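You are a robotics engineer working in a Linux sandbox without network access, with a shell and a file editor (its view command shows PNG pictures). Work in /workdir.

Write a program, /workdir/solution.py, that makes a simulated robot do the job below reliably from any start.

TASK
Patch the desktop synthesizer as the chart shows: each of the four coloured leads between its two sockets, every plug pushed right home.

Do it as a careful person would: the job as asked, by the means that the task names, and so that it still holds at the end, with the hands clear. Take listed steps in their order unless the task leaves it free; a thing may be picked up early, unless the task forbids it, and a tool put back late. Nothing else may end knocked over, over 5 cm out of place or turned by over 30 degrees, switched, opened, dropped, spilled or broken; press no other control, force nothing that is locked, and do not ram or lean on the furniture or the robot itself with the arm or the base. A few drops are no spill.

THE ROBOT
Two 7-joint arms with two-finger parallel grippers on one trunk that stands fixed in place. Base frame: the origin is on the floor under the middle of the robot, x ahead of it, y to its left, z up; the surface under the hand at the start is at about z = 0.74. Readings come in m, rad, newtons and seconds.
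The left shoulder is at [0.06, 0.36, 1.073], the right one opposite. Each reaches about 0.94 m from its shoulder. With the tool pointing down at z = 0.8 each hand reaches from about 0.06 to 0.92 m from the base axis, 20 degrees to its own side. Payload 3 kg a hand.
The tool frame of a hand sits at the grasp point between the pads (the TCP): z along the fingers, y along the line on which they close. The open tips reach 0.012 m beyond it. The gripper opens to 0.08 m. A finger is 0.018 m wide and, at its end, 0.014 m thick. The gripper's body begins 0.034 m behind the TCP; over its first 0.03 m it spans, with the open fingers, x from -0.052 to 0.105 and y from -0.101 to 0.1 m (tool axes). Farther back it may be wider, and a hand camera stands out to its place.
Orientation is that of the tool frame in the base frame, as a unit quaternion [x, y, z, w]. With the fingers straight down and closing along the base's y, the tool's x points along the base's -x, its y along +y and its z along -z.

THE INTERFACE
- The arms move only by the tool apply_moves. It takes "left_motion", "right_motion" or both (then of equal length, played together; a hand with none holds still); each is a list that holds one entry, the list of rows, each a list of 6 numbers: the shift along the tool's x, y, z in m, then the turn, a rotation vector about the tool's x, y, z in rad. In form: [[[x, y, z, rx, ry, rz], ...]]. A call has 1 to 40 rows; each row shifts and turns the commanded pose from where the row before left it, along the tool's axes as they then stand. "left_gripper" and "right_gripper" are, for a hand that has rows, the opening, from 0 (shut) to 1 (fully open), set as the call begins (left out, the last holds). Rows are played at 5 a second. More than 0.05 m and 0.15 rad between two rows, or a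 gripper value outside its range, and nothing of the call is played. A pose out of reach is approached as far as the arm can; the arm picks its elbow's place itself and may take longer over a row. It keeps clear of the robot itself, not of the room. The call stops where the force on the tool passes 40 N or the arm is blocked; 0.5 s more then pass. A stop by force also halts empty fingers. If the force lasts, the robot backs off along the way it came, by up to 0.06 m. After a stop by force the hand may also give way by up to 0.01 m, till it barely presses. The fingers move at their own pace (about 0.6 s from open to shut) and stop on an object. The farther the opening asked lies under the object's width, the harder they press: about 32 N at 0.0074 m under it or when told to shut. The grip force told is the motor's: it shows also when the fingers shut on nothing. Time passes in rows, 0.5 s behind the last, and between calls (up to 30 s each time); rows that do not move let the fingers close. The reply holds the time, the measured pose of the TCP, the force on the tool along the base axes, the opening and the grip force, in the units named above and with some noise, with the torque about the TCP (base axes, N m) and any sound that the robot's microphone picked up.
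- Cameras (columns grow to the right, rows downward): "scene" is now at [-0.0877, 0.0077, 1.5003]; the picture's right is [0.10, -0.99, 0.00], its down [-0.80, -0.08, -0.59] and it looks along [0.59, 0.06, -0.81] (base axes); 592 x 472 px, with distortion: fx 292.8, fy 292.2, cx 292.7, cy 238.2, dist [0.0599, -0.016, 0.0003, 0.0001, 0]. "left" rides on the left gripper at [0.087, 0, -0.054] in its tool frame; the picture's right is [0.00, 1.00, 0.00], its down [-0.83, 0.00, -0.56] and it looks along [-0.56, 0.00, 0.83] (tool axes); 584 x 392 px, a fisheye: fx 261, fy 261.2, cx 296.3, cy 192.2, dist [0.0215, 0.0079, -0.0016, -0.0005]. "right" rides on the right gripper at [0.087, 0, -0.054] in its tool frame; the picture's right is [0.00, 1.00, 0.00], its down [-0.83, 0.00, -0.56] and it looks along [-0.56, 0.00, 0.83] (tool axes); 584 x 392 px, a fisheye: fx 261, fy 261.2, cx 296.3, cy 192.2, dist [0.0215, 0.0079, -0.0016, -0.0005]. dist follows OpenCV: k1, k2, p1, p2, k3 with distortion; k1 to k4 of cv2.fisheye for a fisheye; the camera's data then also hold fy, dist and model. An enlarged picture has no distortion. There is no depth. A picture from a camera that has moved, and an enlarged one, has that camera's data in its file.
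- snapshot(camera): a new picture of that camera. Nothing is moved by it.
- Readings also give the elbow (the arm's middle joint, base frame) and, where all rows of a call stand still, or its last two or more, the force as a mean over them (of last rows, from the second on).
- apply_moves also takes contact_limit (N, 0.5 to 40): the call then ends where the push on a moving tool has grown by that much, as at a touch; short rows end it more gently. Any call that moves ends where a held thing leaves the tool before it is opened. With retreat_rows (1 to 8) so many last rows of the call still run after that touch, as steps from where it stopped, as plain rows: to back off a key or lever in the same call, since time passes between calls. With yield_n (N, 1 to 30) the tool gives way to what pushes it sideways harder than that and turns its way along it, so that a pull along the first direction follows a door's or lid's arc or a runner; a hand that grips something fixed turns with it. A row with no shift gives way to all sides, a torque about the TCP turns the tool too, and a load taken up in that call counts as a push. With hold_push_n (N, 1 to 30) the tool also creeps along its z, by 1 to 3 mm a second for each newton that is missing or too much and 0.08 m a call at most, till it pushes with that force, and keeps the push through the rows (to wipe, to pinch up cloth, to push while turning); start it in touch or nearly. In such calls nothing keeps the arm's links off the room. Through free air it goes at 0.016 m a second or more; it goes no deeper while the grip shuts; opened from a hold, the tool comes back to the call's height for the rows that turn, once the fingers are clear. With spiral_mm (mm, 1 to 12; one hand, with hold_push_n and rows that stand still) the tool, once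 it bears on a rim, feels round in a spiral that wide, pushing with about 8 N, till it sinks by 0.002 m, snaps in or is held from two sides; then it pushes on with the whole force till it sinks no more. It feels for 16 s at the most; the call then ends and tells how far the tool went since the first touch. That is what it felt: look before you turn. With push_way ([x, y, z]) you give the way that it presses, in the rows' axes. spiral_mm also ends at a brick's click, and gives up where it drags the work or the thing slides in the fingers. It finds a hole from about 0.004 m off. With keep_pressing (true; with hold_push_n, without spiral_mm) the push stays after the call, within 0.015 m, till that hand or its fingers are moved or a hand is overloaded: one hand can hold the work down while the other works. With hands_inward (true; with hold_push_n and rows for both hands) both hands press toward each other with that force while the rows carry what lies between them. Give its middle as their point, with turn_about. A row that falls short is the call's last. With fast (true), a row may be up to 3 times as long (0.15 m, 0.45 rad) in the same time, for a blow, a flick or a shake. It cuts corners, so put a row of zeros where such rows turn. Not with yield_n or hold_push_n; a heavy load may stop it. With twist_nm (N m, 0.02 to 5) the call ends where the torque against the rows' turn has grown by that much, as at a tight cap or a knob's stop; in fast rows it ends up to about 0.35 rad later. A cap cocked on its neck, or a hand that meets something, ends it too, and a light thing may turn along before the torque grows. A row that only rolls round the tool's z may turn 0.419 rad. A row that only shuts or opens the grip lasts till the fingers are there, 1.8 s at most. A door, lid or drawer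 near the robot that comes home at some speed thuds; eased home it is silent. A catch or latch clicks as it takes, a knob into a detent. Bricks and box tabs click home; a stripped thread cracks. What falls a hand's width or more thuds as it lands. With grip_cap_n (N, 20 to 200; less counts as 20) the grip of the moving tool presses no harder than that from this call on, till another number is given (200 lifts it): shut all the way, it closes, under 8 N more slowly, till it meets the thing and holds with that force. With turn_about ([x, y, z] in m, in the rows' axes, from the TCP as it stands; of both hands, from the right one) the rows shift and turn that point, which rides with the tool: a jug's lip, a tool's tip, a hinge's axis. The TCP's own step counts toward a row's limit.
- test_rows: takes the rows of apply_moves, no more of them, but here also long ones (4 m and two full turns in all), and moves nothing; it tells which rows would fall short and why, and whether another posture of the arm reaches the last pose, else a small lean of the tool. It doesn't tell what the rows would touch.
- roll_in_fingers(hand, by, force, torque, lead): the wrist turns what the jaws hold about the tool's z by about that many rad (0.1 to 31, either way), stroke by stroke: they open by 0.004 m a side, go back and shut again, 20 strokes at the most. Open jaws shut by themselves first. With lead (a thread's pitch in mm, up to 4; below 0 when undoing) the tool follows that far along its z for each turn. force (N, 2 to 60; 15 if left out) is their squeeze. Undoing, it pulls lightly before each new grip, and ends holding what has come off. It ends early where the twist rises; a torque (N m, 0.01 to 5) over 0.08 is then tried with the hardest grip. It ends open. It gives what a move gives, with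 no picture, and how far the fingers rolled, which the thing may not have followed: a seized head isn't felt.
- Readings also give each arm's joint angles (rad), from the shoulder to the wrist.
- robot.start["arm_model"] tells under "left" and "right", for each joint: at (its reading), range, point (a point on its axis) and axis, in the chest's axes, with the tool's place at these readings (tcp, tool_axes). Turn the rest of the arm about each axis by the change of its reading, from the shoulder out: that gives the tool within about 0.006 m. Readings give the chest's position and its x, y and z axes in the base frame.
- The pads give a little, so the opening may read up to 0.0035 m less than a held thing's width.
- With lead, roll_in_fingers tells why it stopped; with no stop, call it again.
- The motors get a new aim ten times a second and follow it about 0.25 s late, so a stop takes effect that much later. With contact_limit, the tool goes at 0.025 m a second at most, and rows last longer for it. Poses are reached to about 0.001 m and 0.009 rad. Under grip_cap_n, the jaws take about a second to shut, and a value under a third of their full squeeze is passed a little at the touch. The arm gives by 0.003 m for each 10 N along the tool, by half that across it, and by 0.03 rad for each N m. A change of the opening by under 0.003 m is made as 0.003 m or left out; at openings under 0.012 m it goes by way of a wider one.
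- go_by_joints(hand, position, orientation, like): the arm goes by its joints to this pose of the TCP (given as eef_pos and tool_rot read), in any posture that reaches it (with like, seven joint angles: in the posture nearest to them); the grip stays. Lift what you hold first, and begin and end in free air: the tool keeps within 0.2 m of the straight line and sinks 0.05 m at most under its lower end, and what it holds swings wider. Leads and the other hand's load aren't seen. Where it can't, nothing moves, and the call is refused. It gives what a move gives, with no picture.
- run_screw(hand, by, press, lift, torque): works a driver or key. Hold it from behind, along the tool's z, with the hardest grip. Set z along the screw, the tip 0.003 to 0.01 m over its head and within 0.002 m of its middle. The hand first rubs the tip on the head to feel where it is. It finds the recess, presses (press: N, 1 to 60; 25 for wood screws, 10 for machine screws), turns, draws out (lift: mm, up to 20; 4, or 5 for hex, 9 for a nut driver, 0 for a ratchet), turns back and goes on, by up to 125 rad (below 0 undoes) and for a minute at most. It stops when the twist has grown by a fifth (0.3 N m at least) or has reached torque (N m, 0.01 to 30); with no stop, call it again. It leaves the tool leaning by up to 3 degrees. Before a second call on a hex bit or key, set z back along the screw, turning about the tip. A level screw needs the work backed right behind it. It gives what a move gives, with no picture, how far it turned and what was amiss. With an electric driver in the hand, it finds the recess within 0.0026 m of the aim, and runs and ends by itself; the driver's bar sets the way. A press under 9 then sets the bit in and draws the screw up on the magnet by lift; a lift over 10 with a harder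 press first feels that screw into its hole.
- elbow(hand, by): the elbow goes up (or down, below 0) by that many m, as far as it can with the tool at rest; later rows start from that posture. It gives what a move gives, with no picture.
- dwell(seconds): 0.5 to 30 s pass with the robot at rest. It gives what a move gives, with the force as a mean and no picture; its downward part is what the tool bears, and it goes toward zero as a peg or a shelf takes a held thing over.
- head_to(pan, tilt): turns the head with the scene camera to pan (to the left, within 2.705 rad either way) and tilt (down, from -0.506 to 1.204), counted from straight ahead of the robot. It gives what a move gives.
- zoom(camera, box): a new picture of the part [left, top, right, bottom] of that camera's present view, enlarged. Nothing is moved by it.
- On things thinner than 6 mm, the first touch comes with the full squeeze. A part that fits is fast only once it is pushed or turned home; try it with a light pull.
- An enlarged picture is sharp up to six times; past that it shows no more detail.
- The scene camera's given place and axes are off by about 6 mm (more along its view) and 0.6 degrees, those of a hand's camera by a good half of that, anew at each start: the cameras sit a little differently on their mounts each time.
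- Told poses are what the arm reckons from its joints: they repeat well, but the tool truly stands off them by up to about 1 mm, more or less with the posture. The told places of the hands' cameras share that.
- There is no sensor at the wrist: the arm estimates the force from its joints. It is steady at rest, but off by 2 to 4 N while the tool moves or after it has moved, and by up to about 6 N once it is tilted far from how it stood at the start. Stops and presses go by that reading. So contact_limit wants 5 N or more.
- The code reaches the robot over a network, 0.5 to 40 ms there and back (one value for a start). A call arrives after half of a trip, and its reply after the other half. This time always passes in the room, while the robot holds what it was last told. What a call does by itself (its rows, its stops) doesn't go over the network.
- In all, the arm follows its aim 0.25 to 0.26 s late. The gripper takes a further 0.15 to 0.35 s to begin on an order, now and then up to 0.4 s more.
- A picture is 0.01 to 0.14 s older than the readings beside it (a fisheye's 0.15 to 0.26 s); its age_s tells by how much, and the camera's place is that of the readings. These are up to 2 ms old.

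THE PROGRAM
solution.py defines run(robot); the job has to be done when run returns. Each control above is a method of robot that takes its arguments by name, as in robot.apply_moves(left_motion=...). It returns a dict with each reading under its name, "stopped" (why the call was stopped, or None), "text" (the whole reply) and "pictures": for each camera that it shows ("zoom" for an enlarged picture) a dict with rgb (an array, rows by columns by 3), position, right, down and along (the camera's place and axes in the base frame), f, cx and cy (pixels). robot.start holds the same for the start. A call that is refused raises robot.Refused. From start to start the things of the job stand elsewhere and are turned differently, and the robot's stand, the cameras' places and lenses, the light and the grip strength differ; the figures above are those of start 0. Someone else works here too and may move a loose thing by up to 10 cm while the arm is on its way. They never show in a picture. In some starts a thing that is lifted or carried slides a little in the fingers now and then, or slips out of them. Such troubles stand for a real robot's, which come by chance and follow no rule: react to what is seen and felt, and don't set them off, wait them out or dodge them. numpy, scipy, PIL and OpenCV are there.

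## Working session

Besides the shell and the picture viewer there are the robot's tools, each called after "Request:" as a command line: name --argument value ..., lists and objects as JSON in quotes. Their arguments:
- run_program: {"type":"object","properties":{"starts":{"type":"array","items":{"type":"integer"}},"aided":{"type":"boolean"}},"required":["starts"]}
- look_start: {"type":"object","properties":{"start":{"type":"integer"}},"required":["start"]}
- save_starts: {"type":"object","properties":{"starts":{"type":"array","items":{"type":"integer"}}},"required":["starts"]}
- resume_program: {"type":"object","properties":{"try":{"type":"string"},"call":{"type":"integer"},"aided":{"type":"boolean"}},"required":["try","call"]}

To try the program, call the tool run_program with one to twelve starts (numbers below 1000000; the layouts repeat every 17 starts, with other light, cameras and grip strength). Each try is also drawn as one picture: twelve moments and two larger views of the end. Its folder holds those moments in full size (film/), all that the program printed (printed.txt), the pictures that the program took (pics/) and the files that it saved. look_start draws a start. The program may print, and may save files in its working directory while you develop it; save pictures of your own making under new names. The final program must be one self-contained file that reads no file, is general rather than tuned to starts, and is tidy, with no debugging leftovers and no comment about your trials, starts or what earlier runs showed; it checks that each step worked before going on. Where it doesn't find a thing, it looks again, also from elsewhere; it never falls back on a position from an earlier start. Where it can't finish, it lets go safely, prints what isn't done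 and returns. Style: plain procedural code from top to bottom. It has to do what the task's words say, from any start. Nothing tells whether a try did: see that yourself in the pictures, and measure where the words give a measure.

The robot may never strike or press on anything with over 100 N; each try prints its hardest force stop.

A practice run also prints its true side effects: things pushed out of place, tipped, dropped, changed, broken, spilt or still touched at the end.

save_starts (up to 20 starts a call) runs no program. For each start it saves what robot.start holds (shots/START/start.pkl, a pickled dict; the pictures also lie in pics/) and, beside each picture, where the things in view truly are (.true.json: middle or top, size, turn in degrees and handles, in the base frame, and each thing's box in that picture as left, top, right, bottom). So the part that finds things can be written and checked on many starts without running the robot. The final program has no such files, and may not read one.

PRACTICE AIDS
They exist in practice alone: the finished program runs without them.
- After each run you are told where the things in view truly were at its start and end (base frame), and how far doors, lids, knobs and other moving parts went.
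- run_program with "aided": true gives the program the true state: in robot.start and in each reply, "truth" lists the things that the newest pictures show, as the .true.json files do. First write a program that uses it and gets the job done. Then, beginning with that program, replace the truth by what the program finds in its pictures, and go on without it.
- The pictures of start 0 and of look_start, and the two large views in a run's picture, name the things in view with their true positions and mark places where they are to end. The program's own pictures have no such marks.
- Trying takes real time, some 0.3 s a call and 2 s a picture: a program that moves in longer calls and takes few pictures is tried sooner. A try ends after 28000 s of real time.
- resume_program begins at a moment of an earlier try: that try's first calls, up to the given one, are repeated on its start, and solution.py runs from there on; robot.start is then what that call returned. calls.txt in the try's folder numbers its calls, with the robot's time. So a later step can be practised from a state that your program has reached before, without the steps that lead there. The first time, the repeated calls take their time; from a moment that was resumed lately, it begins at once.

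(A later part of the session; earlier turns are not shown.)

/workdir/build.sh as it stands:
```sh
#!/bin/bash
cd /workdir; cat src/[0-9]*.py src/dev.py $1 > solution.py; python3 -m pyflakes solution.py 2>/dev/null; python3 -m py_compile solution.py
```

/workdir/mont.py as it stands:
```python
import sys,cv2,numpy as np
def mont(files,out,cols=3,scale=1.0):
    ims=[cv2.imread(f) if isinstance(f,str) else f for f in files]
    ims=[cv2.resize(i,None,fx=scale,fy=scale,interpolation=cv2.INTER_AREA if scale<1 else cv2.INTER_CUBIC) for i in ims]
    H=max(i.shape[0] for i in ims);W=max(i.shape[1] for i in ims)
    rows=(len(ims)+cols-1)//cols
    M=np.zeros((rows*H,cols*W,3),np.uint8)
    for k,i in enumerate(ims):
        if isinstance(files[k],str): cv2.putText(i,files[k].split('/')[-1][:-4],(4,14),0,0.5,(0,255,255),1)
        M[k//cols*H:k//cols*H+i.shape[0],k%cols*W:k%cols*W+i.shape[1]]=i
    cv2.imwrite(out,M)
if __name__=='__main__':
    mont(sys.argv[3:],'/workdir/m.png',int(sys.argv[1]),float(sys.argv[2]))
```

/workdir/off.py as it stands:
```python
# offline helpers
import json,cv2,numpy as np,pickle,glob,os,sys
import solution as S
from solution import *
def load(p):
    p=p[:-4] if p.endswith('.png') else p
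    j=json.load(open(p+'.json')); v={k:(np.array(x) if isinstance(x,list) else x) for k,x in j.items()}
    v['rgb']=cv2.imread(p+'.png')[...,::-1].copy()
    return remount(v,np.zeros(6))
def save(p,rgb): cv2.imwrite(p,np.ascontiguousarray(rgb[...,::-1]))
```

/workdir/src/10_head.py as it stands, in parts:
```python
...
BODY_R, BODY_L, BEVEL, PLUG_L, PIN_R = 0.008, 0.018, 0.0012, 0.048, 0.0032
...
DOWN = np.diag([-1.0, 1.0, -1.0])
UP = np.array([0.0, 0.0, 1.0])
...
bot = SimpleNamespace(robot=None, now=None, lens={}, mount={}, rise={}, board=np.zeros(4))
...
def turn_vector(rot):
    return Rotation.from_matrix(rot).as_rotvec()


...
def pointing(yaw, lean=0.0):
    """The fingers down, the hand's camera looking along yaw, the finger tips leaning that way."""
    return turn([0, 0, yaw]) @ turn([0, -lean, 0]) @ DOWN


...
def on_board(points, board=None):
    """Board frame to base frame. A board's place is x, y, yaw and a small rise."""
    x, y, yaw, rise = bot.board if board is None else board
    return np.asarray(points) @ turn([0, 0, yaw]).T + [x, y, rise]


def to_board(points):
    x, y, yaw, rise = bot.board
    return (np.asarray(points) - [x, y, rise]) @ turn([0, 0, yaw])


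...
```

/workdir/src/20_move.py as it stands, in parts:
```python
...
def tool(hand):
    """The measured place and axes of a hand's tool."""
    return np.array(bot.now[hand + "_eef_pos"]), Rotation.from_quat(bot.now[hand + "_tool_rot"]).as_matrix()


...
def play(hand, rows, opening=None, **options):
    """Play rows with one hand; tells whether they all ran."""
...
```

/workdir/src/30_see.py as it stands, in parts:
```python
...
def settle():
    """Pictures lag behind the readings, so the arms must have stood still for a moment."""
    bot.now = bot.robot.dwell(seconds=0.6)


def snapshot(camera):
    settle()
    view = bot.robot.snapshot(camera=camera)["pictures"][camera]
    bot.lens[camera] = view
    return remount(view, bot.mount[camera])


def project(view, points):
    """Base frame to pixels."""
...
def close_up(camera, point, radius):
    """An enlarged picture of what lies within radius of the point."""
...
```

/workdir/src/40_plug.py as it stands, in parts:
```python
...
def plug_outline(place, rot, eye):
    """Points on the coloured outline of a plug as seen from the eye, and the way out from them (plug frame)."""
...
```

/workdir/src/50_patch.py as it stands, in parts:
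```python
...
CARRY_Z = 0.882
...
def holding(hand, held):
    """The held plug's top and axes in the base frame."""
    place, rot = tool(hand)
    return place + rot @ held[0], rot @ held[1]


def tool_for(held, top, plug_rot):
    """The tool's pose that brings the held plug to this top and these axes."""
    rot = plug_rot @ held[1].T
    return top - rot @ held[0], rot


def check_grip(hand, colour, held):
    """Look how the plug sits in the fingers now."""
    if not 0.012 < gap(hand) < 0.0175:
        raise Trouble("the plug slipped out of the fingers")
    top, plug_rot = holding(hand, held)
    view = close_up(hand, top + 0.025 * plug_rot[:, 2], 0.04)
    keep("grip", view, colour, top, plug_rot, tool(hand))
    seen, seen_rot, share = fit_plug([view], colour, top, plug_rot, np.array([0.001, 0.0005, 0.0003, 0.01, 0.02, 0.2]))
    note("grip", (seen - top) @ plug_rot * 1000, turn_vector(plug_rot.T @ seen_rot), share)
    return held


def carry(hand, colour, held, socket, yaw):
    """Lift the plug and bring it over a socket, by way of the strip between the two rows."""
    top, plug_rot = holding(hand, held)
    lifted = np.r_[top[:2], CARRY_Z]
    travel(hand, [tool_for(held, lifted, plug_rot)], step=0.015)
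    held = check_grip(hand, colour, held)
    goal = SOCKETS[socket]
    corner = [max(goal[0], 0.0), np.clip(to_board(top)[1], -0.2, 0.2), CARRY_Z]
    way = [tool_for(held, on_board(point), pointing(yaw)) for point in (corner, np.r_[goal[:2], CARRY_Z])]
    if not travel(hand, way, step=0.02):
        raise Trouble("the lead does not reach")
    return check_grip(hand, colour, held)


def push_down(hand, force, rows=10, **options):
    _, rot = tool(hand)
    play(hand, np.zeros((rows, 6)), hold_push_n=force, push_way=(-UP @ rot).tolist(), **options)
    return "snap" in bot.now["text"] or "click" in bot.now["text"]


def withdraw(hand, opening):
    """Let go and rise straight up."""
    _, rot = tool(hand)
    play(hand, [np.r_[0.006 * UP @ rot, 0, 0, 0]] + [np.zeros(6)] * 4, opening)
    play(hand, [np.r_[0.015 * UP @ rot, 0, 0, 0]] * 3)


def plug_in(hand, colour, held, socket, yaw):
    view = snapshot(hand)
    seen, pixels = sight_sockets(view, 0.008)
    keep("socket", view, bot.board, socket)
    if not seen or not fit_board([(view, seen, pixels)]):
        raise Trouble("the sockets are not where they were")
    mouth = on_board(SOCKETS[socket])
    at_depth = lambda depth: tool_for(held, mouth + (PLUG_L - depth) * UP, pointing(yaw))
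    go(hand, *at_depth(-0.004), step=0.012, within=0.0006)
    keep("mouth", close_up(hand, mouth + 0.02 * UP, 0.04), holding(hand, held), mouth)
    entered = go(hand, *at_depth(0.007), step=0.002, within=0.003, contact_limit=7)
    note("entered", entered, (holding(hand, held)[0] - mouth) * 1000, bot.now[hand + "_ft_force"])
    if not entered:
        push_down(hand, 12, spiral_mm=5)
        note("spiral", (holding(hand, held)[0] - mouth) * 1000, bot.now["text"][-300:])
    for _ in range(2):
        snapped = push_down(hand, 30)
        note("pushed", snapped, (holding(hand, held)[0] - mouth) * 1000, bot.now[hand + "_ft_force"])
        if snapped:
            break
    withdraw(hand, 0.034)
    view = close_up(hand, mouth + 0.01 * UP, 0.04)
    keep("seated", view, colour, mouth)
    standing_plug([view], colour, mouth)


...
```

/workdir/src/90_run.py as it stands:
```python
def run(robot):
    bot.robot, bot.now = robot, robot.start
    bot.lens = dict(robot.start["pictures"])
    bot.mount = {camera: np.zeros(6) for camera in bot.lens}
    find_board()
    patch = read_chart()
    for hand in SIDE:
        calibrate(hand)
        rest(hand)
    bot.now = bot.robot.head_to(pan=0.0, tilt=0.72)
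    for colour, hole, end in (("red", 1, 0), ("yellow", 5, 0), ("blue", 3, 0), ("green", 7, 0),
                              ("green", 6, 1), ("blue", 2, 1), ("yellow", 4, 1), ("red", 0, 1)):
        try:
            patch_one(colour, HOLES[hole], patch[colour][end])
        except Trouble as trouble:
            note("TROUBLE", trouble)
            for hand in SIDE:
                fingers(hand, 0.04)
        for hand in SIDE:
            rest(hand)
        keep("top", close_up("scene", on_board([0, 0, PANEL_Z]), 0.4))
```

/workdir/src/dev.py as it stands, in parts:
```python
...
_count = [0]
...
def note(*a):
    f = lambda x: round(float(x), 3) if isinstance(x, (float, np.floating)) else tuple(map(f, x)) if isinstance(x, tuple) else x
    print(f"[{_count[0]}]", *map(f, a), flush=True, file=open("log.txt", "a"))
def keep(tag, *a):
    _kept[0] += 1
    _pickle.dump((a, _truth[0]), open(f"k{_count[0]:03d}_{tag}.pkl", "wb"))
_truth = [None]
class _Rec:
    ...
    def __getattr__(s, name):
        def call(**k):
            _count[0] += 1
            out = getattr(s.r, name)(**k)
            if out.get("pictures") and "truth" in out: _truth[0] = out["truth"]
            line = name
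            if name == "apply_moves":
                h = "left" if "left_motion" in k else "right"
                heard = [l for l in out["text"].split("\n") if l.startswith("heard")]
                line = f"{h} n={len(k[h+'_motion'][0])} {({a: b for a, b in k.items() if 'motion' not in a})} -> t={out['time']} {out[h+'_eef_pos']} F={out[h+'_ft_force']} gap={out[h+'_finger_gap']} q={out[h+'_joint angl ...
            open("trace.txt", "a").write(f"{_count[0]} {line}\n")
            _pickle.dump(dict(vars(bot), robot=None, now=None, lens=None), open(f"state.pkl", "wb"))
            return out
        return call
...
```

View /workdir/runs/016_start0/film.png

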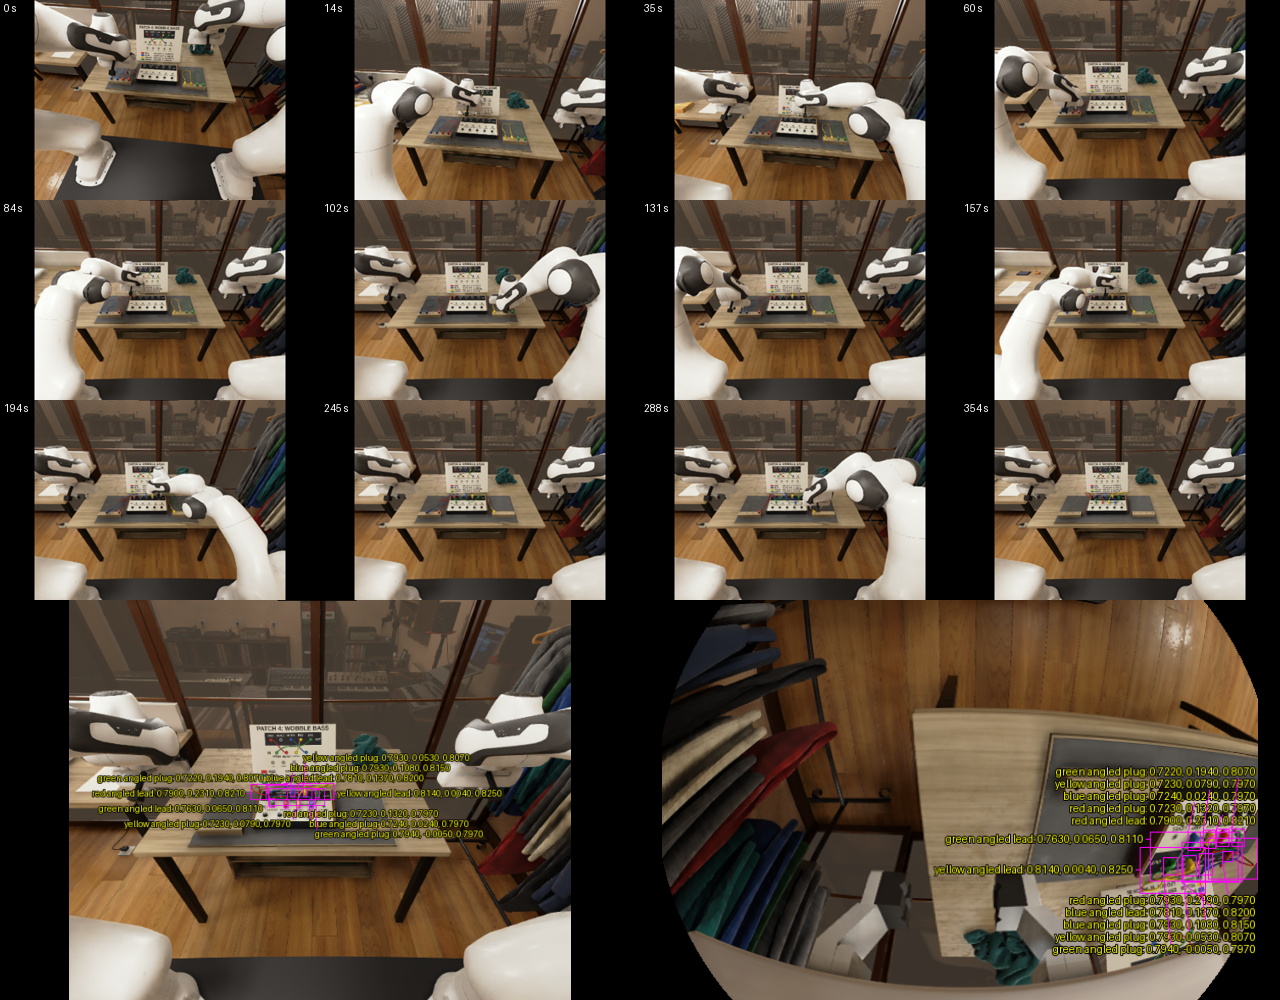

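```bash
cd /workdir; sed -n '86,94p;114,121p' runs/016_start0/trace.txt | cut -c1-330; python3 - <<'E'
s=open('/workdir/src/dev.py').read()
s=s.replace('''            _pickle.dump(dict(vars(bot), robot=None, now=None, lens=None), open(f"state.pkl", "wb"))
''','''            _pickle.dump((_count[0], dict(vars(bot), robot=None, now=None, lens=None)), open(f"state.pkl", "ab"))
''').replace("F={out[h+'_ft_force']}","F={out[h+'_ft_force']} T={out[h+'_ft_torque']}")
s+='''

def _restore(robot, folder, call):
    import json, glob
    f = open(f"/workdir/runs/{folder}/state.pkl", "rb")
    try:
        while True:
            n, st = _pickle.load(f)
            if n > call: break
            state = st
    except EOFError:
        pass
    vars(bot).update(state)
    bot.robot, bot.now, bot.lens = robot, robot.start, {}
    for cam in ("scene", "left", "right"):
        p = sorted(glob.glob(f"/workdir/runs/{folder}/pics/*_{cam}.json"))[-1]
        v = {k: np.array(x) if isinstance(x, list) else x for k, x in json.load(open(p)).items()}
        v["rgb"] = cv2.imread(p[:-4] + "png")
        bot.lens[cam] = v
    settle()
'''
open('/workdir/src/dev.py','w').write(s)
E
cat > x.py <<'E'
def _run(robot):
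    bot.robot, bot.now = robot, robot.start
    h="right"
    show=lambda t: print(t, bot.now.get("time"), tool(h)[0]*1000, turn_vector(tool(h)[1]@DOWN.T), bot.now[h+"_ft_force"], bot.now[h+"_ft_torque"], "snap" in bot.now["text"], bot.now["stopped"])
    show("start")
    try:
        push_down(h,30,rows=20,yield_n=3); show("yield")
    except robot.Refused as e: print(e)
    push_down(h,30,rows=10,yield_n=2); show("yield2")
E
./build.sh x.py
```

```text
86 right n=3 {} -> t=109.9 [0.7799, 0.0532, 0.8565] F=[1.3, 1.1, 1.1] gap=0.0147 q=[0.548, 1.094, -0.012, 0.969, -0.168, 0.848, 0.63]  
87 right n=1 {} -> t=110.6 [0.7791, 0.0526, 0.8566] F=[0.9, 1.7, 0.3] gap=0.0147 q=[0.546, 1.091, -0.009, 0.97, -0.164, 0.853, 0.627]  
88 dwell
89 zoom
90 right n=6 {'contact_limit': 7} -> t=113.5 [0.7789, 0.0523, 0.8448] F=[0.6, 1.6, 1.0] gap=0.0147 q=[0.55, 1.105, -0.014, 0.979, -0.168, 0.826, 0.634]  
91 right n=10 {'hold_push_n': 30, 'push_way': [0.2713155136634898, -0.0025917218764705814, 0.9624869739498978]} -> t=116.0 [0.7798, 0.0521, 0.8301] F=[-11.3, -8.8, 30.5] gap=0.015 q=[0.552, 1.136, -0.021, 0.969, -0.171, 0.796, 0.642]  
92 right n=10 {'hold_push_n': 30, 'push_way': [0.28300155710622094, -0.0047932486752604005, 0.9591074723108934]} -> t=118.6 [0.7798, 0.0522, 0.83] F=[-9.7, -6.4, 29.7] gap=0.015 q=[0.552, 1.136, -0.021, 0.969, -0.171, 0.794, 0.641]  
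93 right n=5 {'right_gripper': 0.42500000000000004} -> t=120.1 [0.7782, 0.0524, 0.8177] F=[0.1, 3.3, 3.5] gap=0.0336 q=[0.552, 1.154, -0.019, 0.962, -0.169, 0.789, 0.642]  
94 right n=3 {} -> t=121.2 [0.779, 0.0525, 0.8612] F=[2.3, 0.6, -0.8] gap=0.0339 q=[0.546, 1.077, -0.009, 0.988, -0.162, 0.845, 0.618]  
114 left n=3 {} -> t=148.8 [0.7825, 0.1055, 0.8553] F=[2.5, -0.2, 3.2] gap=0.0143 q=[0.356, 0.956, -0.026, 1.15, 0.021, 1.033, 0.342]  
115 dwell
116 zoom
117 left n=6 {'contact_limit': 7} -> t=151.6 [0.7825, 0.1053, 0.8442] F=[1.3, 2.5, 2.0] gap=0.0143 q=[0.361, 0.979, -0.03, 1.138, 0.012, 1.03, 0.342]  
118 left n=10 {'hold_push_n': 30, 'push_way': [4.799649625577334e-05, -0.015998832085257778, 0.999872009343318]} -> t=154.2 [0.7839, 0.1056, 0.8386] F=[-10.9, 8.1, 29.2] gap=0.0147 q=[0.36, 0.991, -0.03, 1.138, 0.012, 1.009, 0.342]  
119 left n=10 {'hold_push_n': 30, 'push_way': [0.010035297529172961, -0.011969162158648898, 0.9998780085394027]} -> t=156.7 [0.784, 0.1055, 0.8385] F=[-7.7, 7.4, 29.9] gap=0.0147 q=[0.36, 0.99, -0.03, 1.14, 0.012, 1.007, 0.342]  
120 left n=5 {'left_gripper': 0.42500000000000004} -> t=158.2 [0.783, 0.1045, 0.8253] F=[1.9, 0.0, 0.4] gap=0.0336 q=[0.36, 1.016, -0.028, 1.122, 0.014, 1.012, 0.342]  
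121 left n=3 {} -> t=159.3 [0.783, 0.1046, 0.8699] F=[1.7, 0.0, -0.8] gap=0.0336 q=[0.36, 0.944, -0.028, 1.131, 0.012, 1.073, 0.342]  
```

Request:
resume_program --try "016_start0" --call 90

```text
start 0: the program ran to its end; ended at 121 s after 2 calls; force stops 0; side effects: patch yellow lead b is still touched; picture: runs/017_start0/film.png
truly, at the start (base frame, m): red angled lead middle [0.734, 0.341, 0.766]; red angled plug middle [0.623, 0.365, 0.779], turned -90.0 degrees; red angled plug middle [0.624, 0.317, 0.779], turned -90.0 degrees; blue angled lead middle [0.734, 0.438, 0.766]; blue angled plug middle [0.623, 0.461, 0.779], turned -90.0 degrees; blue angled plug middle [0.623, 0.413, 0.779], turned -90.0 degrees; yellow angled lead middle [0.737, -0.157, 0.766]; yellow angled plug middle [0.626, -0.133, 0.779], turned -90.0 degrees; yellow angled plug middle [0.626, -0.181, 0.779], turned -90.0 degrees; green angled lead middle [0.738, -0.253, 0.766]; green angled plug middle [0.627, -0.229, 0.779], turned -90.0 degrees; green angled plug middle [0.627, -0.277, 0.779], turned -90.0 degrees; desktop synthesizer middle [0.723, 0.092, 0.782], turned -90.0 degrees; patching board middle [0.713, 0.092, 0.762], turned -90.0 degrees
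truly, at the end (base frame, m): red angled lead middle [0.773, 0.311, 0.783]; red angled plug middle [0.792, 0.218, 0.797], turned -83.0 degrees; red angled plug middle [0.624, 0.316, 0.779], turned -91.0 degrees; blue angled lead middle [0.734, 0.438, 0.766]; blue angled plug middle [0.623, 0.461, 0.779], turned -90.0 degrees; blue angled plug middle [0.623, 0.413, 0.779], turned -90.0 degrees; yellow angled lead middle [0.785, -0.06, 0.783]; yellow angled plug middle [0.626, -0.128, 0.779], turned -66.0 degrees; yellow angled plug middle [0.793, 0.053, 0.797], turned -81.0 degrees; green angled lead middle [0.738, -0.253, 0.766]; green angled plug middle [0.627, -0.229, 0.779], turned -90.0 degrees; green angled plug middle [0.627, -0.277, 0.779], turned -90.0 degrees; desktop synthesizer middle [0.723, 0.092, 0.782], turned -90.0 degrees; patching board middle [0.713, 0.092, 0.762], turned -90.0 degrees; patch chart middle [1.03, 0.114, 0.872], turned -88.0 degrees
start 113.5 [778.6  52.6 845. ] [ 0.004 -0.275  0.01 ] [0.6, 1.6, 1.0] [-0.16, 0.22, 0.19] False None
yield 118.0 [778.8  51.6 819.9] [ 0.03  -0.303  0.016] [0.0, 0.4, 28.3] [-0.14, 0.02, 0.14] True None
yield2 120.6 [778.7  51.6 819.9] [ 0.032 -0.307  0.016] [1.7, 0.6, 30.3] [-0.14, 0.0, 0.15] False None
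```

```bash
cd /workdir; cat > show.py <<'E'
# show.py run tag cols scale [sel]
from off import *
from mont import mont
run,tag,cols,scale=sys.argv[1],sys.argv[2],int(sys.argv[3]),float(sys.argv[4])
fs=sorted(sum([glob.glob(f'runs/{r}/k*_{t}.pkl') for r in run.split(',') for t in tag.split(',')],[]))
if len(sys.argv)>5: fs=eval(f'fs[{sys.argv[5]}]')
ims=[]
for f in fs:
    a,truth=pickle.load(open(f,'rb'))
    v=a[0]; im=v['rgb'].copy()
    if f.endswith('_grip.pkl'):
        p,r=a[2],a[3]
        pts,_=plug_outline(p,r,v['eye'])
        for q in project(v,np.vstack([pts[::2],[[0,0,PLUG_L]]])@r.T+p): cv2.circle(im,tuple(int(x) for x in q),1,(255,255,255),-1)
    im=im[...,::-1].copy(); cv2.putText(im,f.split('/')[1][:3]+f.split('start')[1][:-4],(4,24),0,0.8,(0,255,255),2); ims.append(im)
mont(ims,'m.png',cols,scale)
E
python3 show.py 016_start0 top 3 0.95; cp m.png m1.png; python3 show.py 016_start0 grip,mouth 6 0.5
```

```text
(no output)
```

View /workdir/m1.png

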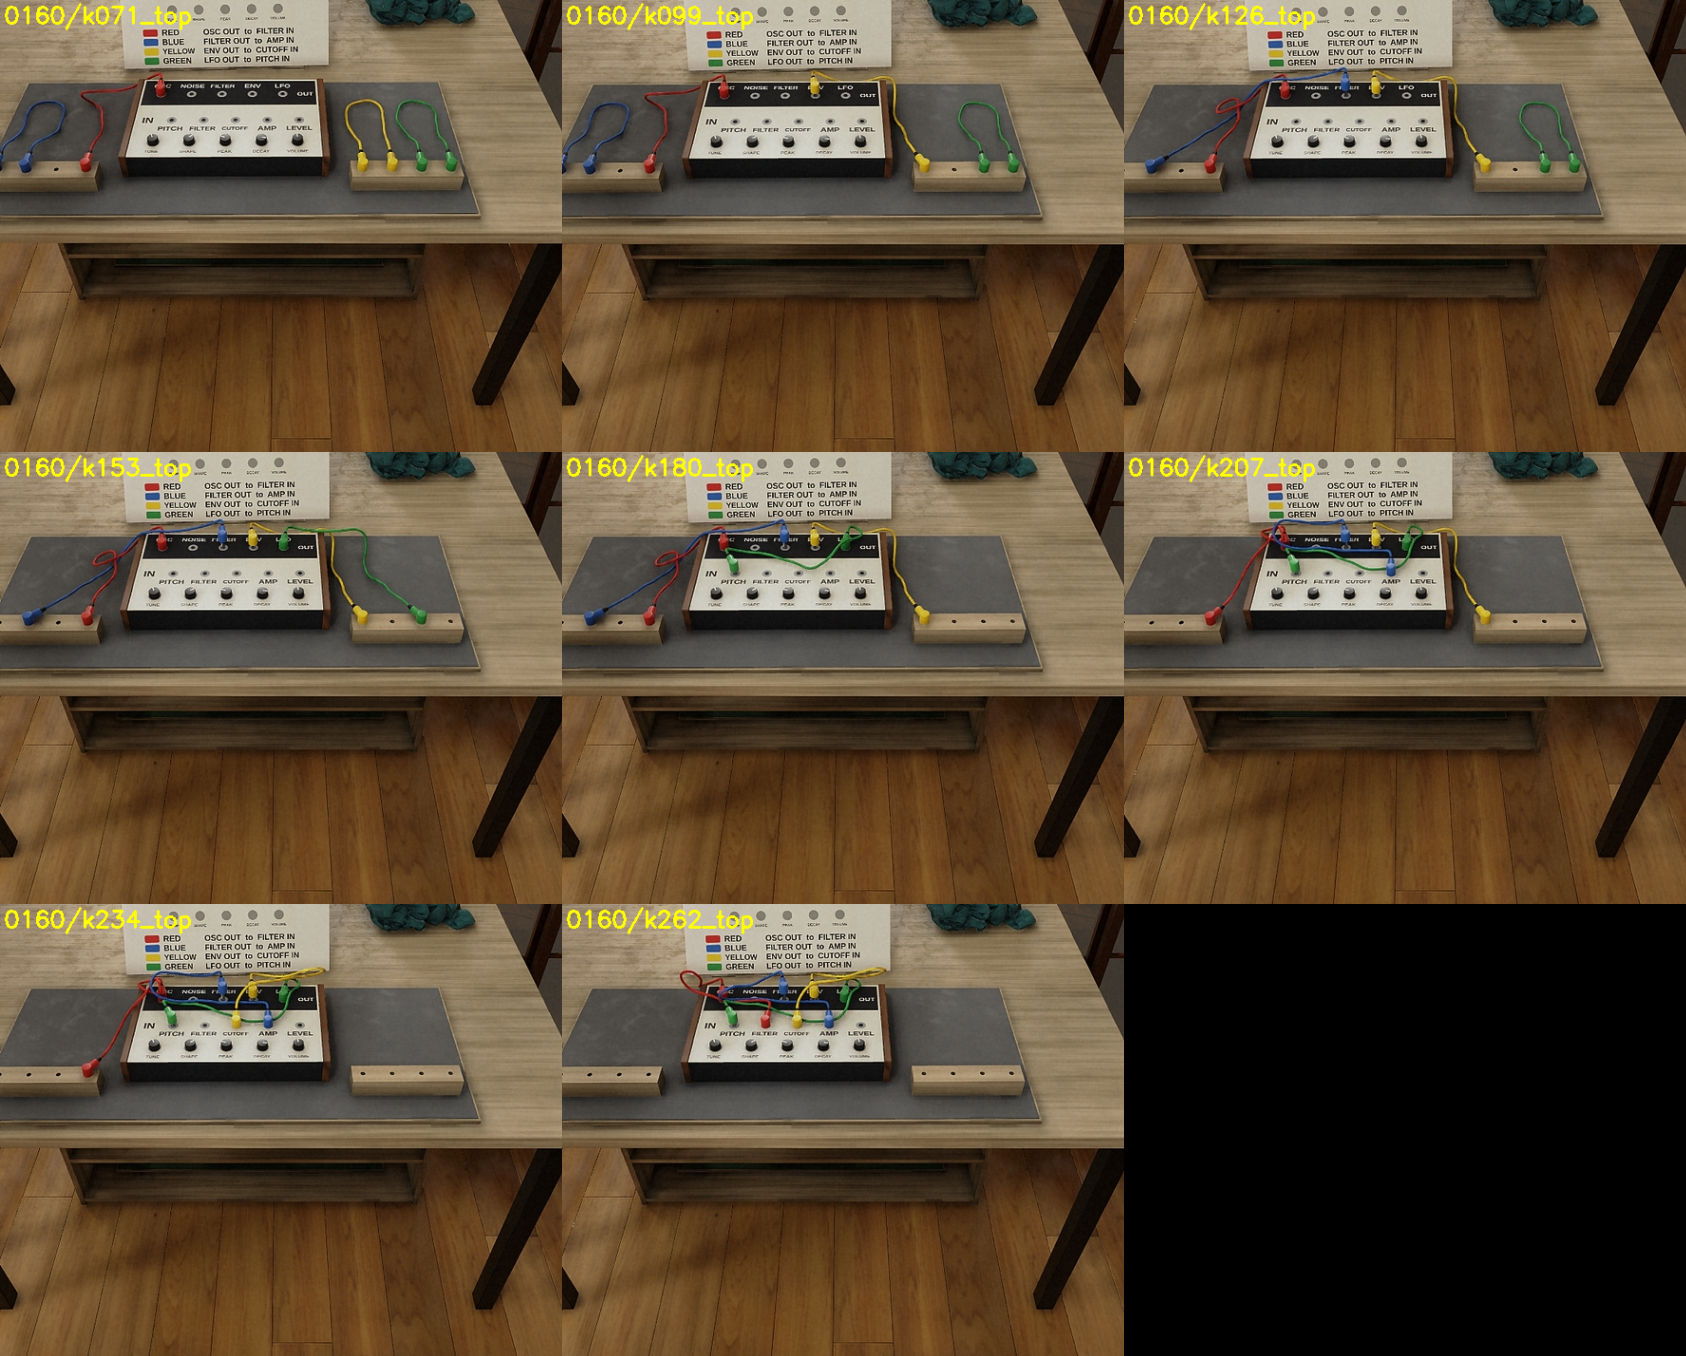

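View /workdir/m.png

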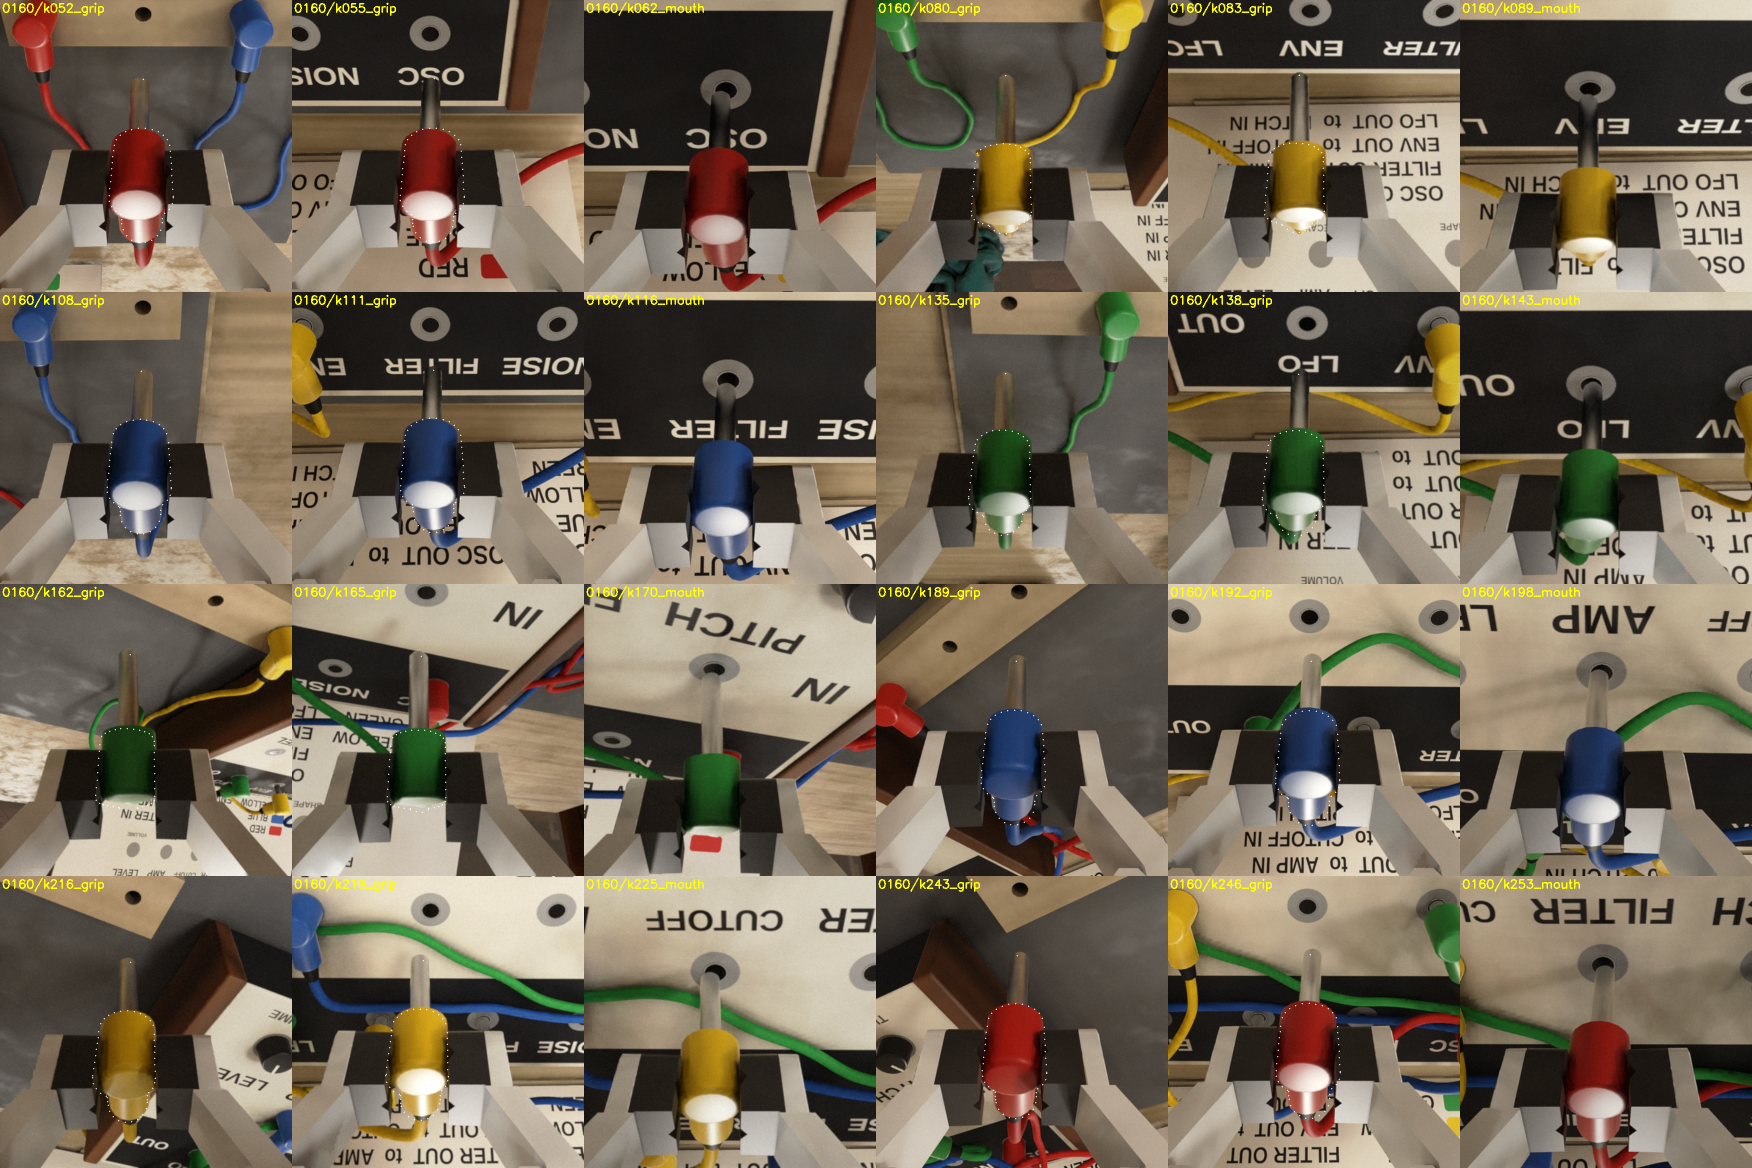

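```bash
cd /workdir; for r in runs/015_start*; do stat -c '%w %y %n' $r/trace.txt; done; grep -n "stopped\|force" runs/016_start0/trace.txt | cut -c1-400 | head; python3 - <<'E'
s=open('/workdir/src/50_patch.py').read()
s=s.replace('''    play(hand, [np.r_[0.006 * UP @ rot, 0, 0, 0]] + [np.zeros(6)] * 4, opening)
    play(hand, [np.r_[0.015 * UP @ rot, 0, 0, 0]] * 3)
''','''    slack = 0.0006 * max(bot.now[hand + "_ft_force"][2] - 7, 0)
    play(hand, np.outer([slack, 0, 0, 0, 0, 0.012, 0.016, 0.016], np.r_[UP @ rot, 0, 0, 0]), opening)
''')
s=s.replace("snapped = push_down(hand, 30)","snapped = push_down(hand, 30, rows=14, yield_n=3)")
s=s.replace('''    keep("mouth", close_up(hand, mouth + 0.02 * UP, 0.04), holding(hand, held), mouth)
''','')
s=s.replace('''    corner = [max(goal[0], 0.0), np.clip(to_board(top)[1], -0.2, 0.2), CARRY_Z]
    way = [tool_for(held, on_board(point), pointing(yaw)) for point in (corner, np.r_[goal[:2], CARRY_Z])]
''','''    lane = max(goal[0], 0.02)
    side = np.clip(to_board(top)[1], -0.2, 0.2)
    corners = [lane, side, CARRY_Z], [lane, goal[1] + 0.2 * side, CARRY_Z], [goal[0], goal[1], CARRY_Z]
    way = [tool_for(held, on_board(point), pointing(yaw)) for point in corners]
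''')
s=s.replace('''    note("grip", (seen - top)''','''    note("truth", [(np.array(t["centre"]) - top) @ plug_rot * 1000 for t in _truth[0] or [] if t["name"] == colour + " angled plug" and np.linalg.norm(t["centre"] - top) < 0.05])
    note("grip", (seen - top)''')
open('/workdir/src/50_patch.py','w').write(s)
s=open('/workdir/src/90_run.py').read()
s=s.replace('''("green", 6, 1), ("blue", 2, 1), ("yellow", 4, 1), ("red", 0, 1)''','''("red", 0, 1), ("yellow", 4, 1), ("blue", 2, 1), ("green", 6, 1)''')
s=s.replace("0.72)\n    for colour","0.7)\n    snapshot('scene')\n    for colour").replace("0.4))","0.45))")
open('/workdir/src/90_run.py','w').write(s)
E
./build.sh
```

```text
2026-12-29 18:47:23.961593184 +0000 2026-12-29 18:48:19.587974721 +0000 runs/015_start0/trace.txt
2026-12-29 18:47:23.981339528 +0000 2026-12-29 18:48:40.968937404 +0000 runs/015_start1/trace.txt
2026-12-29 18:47:24.183458562 +0000 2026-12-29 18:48:19.001788861 +0000 runs/015_start3/trace.txt
144:144 right n=6 {'contact_limit': 7} -> t=188.4 [0.7806, -0.0027, 0.8517] F=[2.3, -0.3, 0.3] gap=0.0147 q=[0.476, 1.093, -0.019, 0.932, -0.021, 1.037, 0.473]  stopped in row 6 (right hand): the force on the tool changed by as much as was asked; the commanded pose now l
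145:145 right n=10 {'hold_push_n': 12, 'push_way': [0.08793395702806624, -0.005730257861603771, 0.9961098249421222], 'spiral_mm': 5} -> t=194.2 [0.78, -0.0034, 0.8344] F=[1.3, 0.6, 1.0] gap=0.0147 q=[0.48, 1.108, -0.021, 0.953, -0.026, 0.991, 0.478]  stopped in row 10 (right hand): it sank and bears again, or is held from two sides; the commanded pose is now 
147:147 right n=5 {'right_gripper': 0.42500000000000004} -> t=197.7 [0.7804, -0.0022, 0.8164] F=[1.5, 0.9, 0.9] gap=0.0339 q=[0.482, 1.145, -0.023, 0.932, -0.028, 0.972, 0.483]  stopped in row 2 (right hand): the force on the tool passed its limit at 40 N (the readings are from after the
```

Request:
run_program --starts '[1,2,3,4]' --aided true

```text
start 1: the program ran to its end; ended at 376 s after 252 calls; force stops 1, the hardest at 40 N; side effects: none; picture: runs/018_start1/film.png
truly, at the start (base frame, m): red angled lead middle [0.734, 0.372, 0.766]; red angled plug middle [0.624, 0.397, 0.779], turned -90.0 degrees; red angled plug middle [0.623, 0.349, 0.779], turned -90.0 degrees; blue angled lead middle [0.735, 0.468, 0.766]; blue angled plug middle [0.624, 0.493, 0.779], turned -90.0 degrees; blue angled plug middle [0.624, 0.445, 0.779], turned -90.0 degrees; yellow angled lead middle [0.731, -0.126, 0.766]; yellow angled plug middle [0.62, -0.101, 0.779], turned -90.0 degrees; yellow angled plug middle [0.619, -0.149, 0.779], turned -90.0 degrees; green angled lead middle [0.73, -0.222, 0.766]; green angled plug middle [0.619, -0.197, 0.779], turned -90.0 degrees; green angled plug middle [0.619, -0.245, 0.779], turned -90.0 degrees; desktop synthesizer middle [0.72, 0.123, 0.782], turned -90.0 degrees; patching board middle [0.71, 0.123, 0.762], turned -90.0 degrees
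truly, at the end (base frame, m): red angled lead middle [0.792, 0.239, 0.829]; red angled plug middle [0.791, 0.246, 0.797], turned -94.0 degrees; red angled plug middle [0.72, 0.164, 0.797], turned -90.0 degrees; blue angled lead middle [0.791, 0.164, 0.822]; blue angled plug middle [0.79, 0.136, 0.797], turned -94.0 degrees; blue angled plug middle [0.719, 0.053, 0.797], turned -95.0 degrees; yellow angled lead middle [0.815, 0.024, 0.819]; yellow angled plug middle [0.719, 0.108, 0.797], turned -95.0 degrees; yellow angled plug middle [0.789, 0.08, 0.797], turned -98.0 degrees; green angled lead middle [0.792, 0.054, 0.814]; green angled plug middle [0.7, 0.217, 0.808], turned -113.0 degrees; green angled plug middle [0.789, 0.026, 0.797], turned -95.0 degrees

start 2: the program ran to its end; ended at 321 s after 226 calls; force stops 3, the hardest at 42 N; side effects: none; picture: runs/018_start2/film.png
truly, at the start (base frame, m): red angled lead middle [0.736, 0.144, 0.766]; red angled plug middle [0.625, 0.169, 0.779], turned -91.0 degrees; red angled plug middle [0.625, 0.121, 0.779], turned -90.0 degrees; blue angled lead middle [0.737, 0.24, 0.766]; blue angled plug middle [0.626, 0.265, 0.779], turned -90.0 degrees; blue angled plug middle [0.625, 0.217, 0.779], turned -90.0 degrees; yellow angled lead middle [0.732, -0.354, 0.766]; yellow angled plug middle [0.621, -0.329, 0.779], turned -91.0 degrees; yellow angled plug middle [0.62, -0.377, 0.779], turned -90.0 degrees; green angled lead middle [0.731, -0.45, 0.766]; green angled plug middle [0.62, -0.425, 0.779], turned -91.0 degrees; green angled plug middle [0.62, -0.473, 0.779], turned -90.0 degrees; desktop synthesizer middle [0.721, -0.105, 0.782], turned -90.0 degrees; patching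 board middle [0.711, -0.105, 0.762], turned -90.0 degrees
truly, at the end (base frame, m): red angled lead middle [0.793, 0.011, 0.828]; red angled plug middle [0.792, 0.019, 0.797], turned -90.0 degrees; red angled plug middle [0.721, -0.064, 0.797], turned -94.0 degrees; blue angled lead middle [0.792, -0.064, 0.821]; blue angled plug middle [0.791, -0.092, 0.797], turned -94.0 degrees; blue angled plug middle [0.72, -0.175, 0.797], turned -96.0 degrees; yellow angled lead middle [0.778, -0.257, 0.786]; yellow angled plug middle [0.62, -0.323, 0.792], turned -67.0 degrees; yellow angled plug middle [0.79, -0.145, 0.797], turned -85.0 degrees; green angled lead middle [0.812, -0.158, 0.814]; green angled plug middle [0.722, -0.008, 0.797], turned -85.0 degrees; green angled plug middle [0.79, -0.201, 0.797], turned -92.0 degrees; order slip middle [0.82, 0.63, 0.88], its own corners [[0.715, 0.704, 0.88], [0.715, 0.556, 0.88], [0.925, 0.556, 0.88], [0.925, 0.704, 0.88]], 99% lying open

start 3: the program ran to its end; ended at 331 s after 218 calls; force stops 0; side effects: none; picture: runs/018_start3/film.png
truly, at the start (base frame, m): red angled lead middle [0.743, 0.313, 0.766]; red angled plug middle [0.632, 0.338, 0.779], turned -90.0 degrees; red angled plug middle [0.632, 0.29, 0.779], turned -90.0 degrees; blue angled lead middle [0.744, 0.41, 0.766]; blue angled plug middle [0.633, 0.434, 0.779], turned -90.0 degrees; blue angled plug middle [0.632, 0.386, 0.779], turned -90.0 degrees; yellow angled lead middle [0.741, -0.185, 0.766]; yellow angled plug middle [0.63, -0.16, 0.779], turned -90.0 degrees; yellow angled plug middle [0.63, -0.208, 0.779], turned -90.0 degrees; green angled lead middle [0.741, -0.281, 0.766]; green angled plug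 middle [0.63, -0.256, 0.779], turned -90.0 degrees; green angled plug middle [0.63, -0.304, 0.779], turned -90.0 degrees; desktop synthesizer middle [0.73, 0.065, 0.782], turned -90.0 degrees; patching board middle [0.72, 0.065, 0.762], turned -90.0 degrees
truly, at the end (base frame, m): red angled lead middle [0.841, 0.191, 0.791]; red angled plug middle [0.8, 0.187, 0.797], turned -99.0 degrees; red angled plug middle [0.729, 0.105, 0.797], turned -92.0 degrees; blue angled lead middle [0.741, 0.407, 0.766]; blue angled plug middle [0.631, 0.415, 0.794], turned -111.0 degrees; blue angled plug middle [0.632, 0.386, 0.779], turned -90.0 degrees; yellow angled lead middle [0.821, -0.031, 0.82]; yellow angled plug middle [0.729, 0.05, 0.797], turned -95.0 degrees; yellow angled plug middle [0.799, 0.025, 0.797], turned -81.0 degrees; green angled lead middle [0.805, 0.017, 0.817]; green angled plug middle [0.714, 0.167, 0.812], turned -91.0 degrees; green angled plug middle [0.799, -0.031, 0.797], turned -88.0 degrees

start 4: the program ran to its end; ended at 336 s after 241 calls; force stops 1, the hardest at 40 N; side effects: none; picture: runs/018_start4/film.png
truly, at the start (base frame, m): red angled lead middle [0.747, 0.307, 0.766]; red angled plug middle [0.637, 0.334, 0.779], turned -91.0 degrees; red angled plug middle [0.636, 0.286, 0.779], turned -91.0 degrees; blue angled lead middle [0.75, 0.403, 0.766]; blue angled plug middle [0.639, 0.43, 0.779], turned -91.0 degrees; blue angled plug middle [0.638, 0.382, 0.779], turned -91.0 degrees; yellow angled lead middle [0.735, -0.191, 0.766]; yellow angled plug middle [0.625, -0.164, 0.779], turned -91.0 degrees; yellow angled plug middle [0.623, -0.212, 0.779], turned -91.0 degrees; green angled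 lead middle [0.733, -0.287, 0.766]; green angled plug middle [0.622, -0.26, 0.779], turned -91.0 degrees; green angled plug middle [0.621, -0.308, 0.779], turned -91.0 degrees; desktop synthesizer middle [0.729, 0.058, 0.782], turned -91.0 degrees; patching board middle [0.719, 0.059, 0.762], turned -91.0 degrees
truly, at the end (base frame, m): red angled lead middle [0.802, 0.173, 0.828]; red angled plug middle [0.801, 0.18, 0.797], turned -96.0 degrees; red angled plug middle [0.729, 0.099, 0.797], turned -95.0 degrees; blue angled lead middle [0.8, 0.1, 0.822]; blue angled plug middle [0.799, 0.071, 0.797], turned -90.0 degrees; blue angled plug middle [0.727, -0.011, 0.797], turned -94.0 degrees; yellow angled lead middle [0.818, -0.038, 0.821]; yellow angled plug middle [0.728, 0.044, 0.797], turned -93.0 degrees; yellow angled plug middle [0.797, 0.015, 0.797], turned -93.0 degrees; green angled lead middle [0.809, 0.005, 0.818]; green angled plug middle [0.731, 0.156, 0.797], turned -83.0 degrees; green angled plug middle [0.796, -0.04, 0.797], turned -97.0 degrees
```

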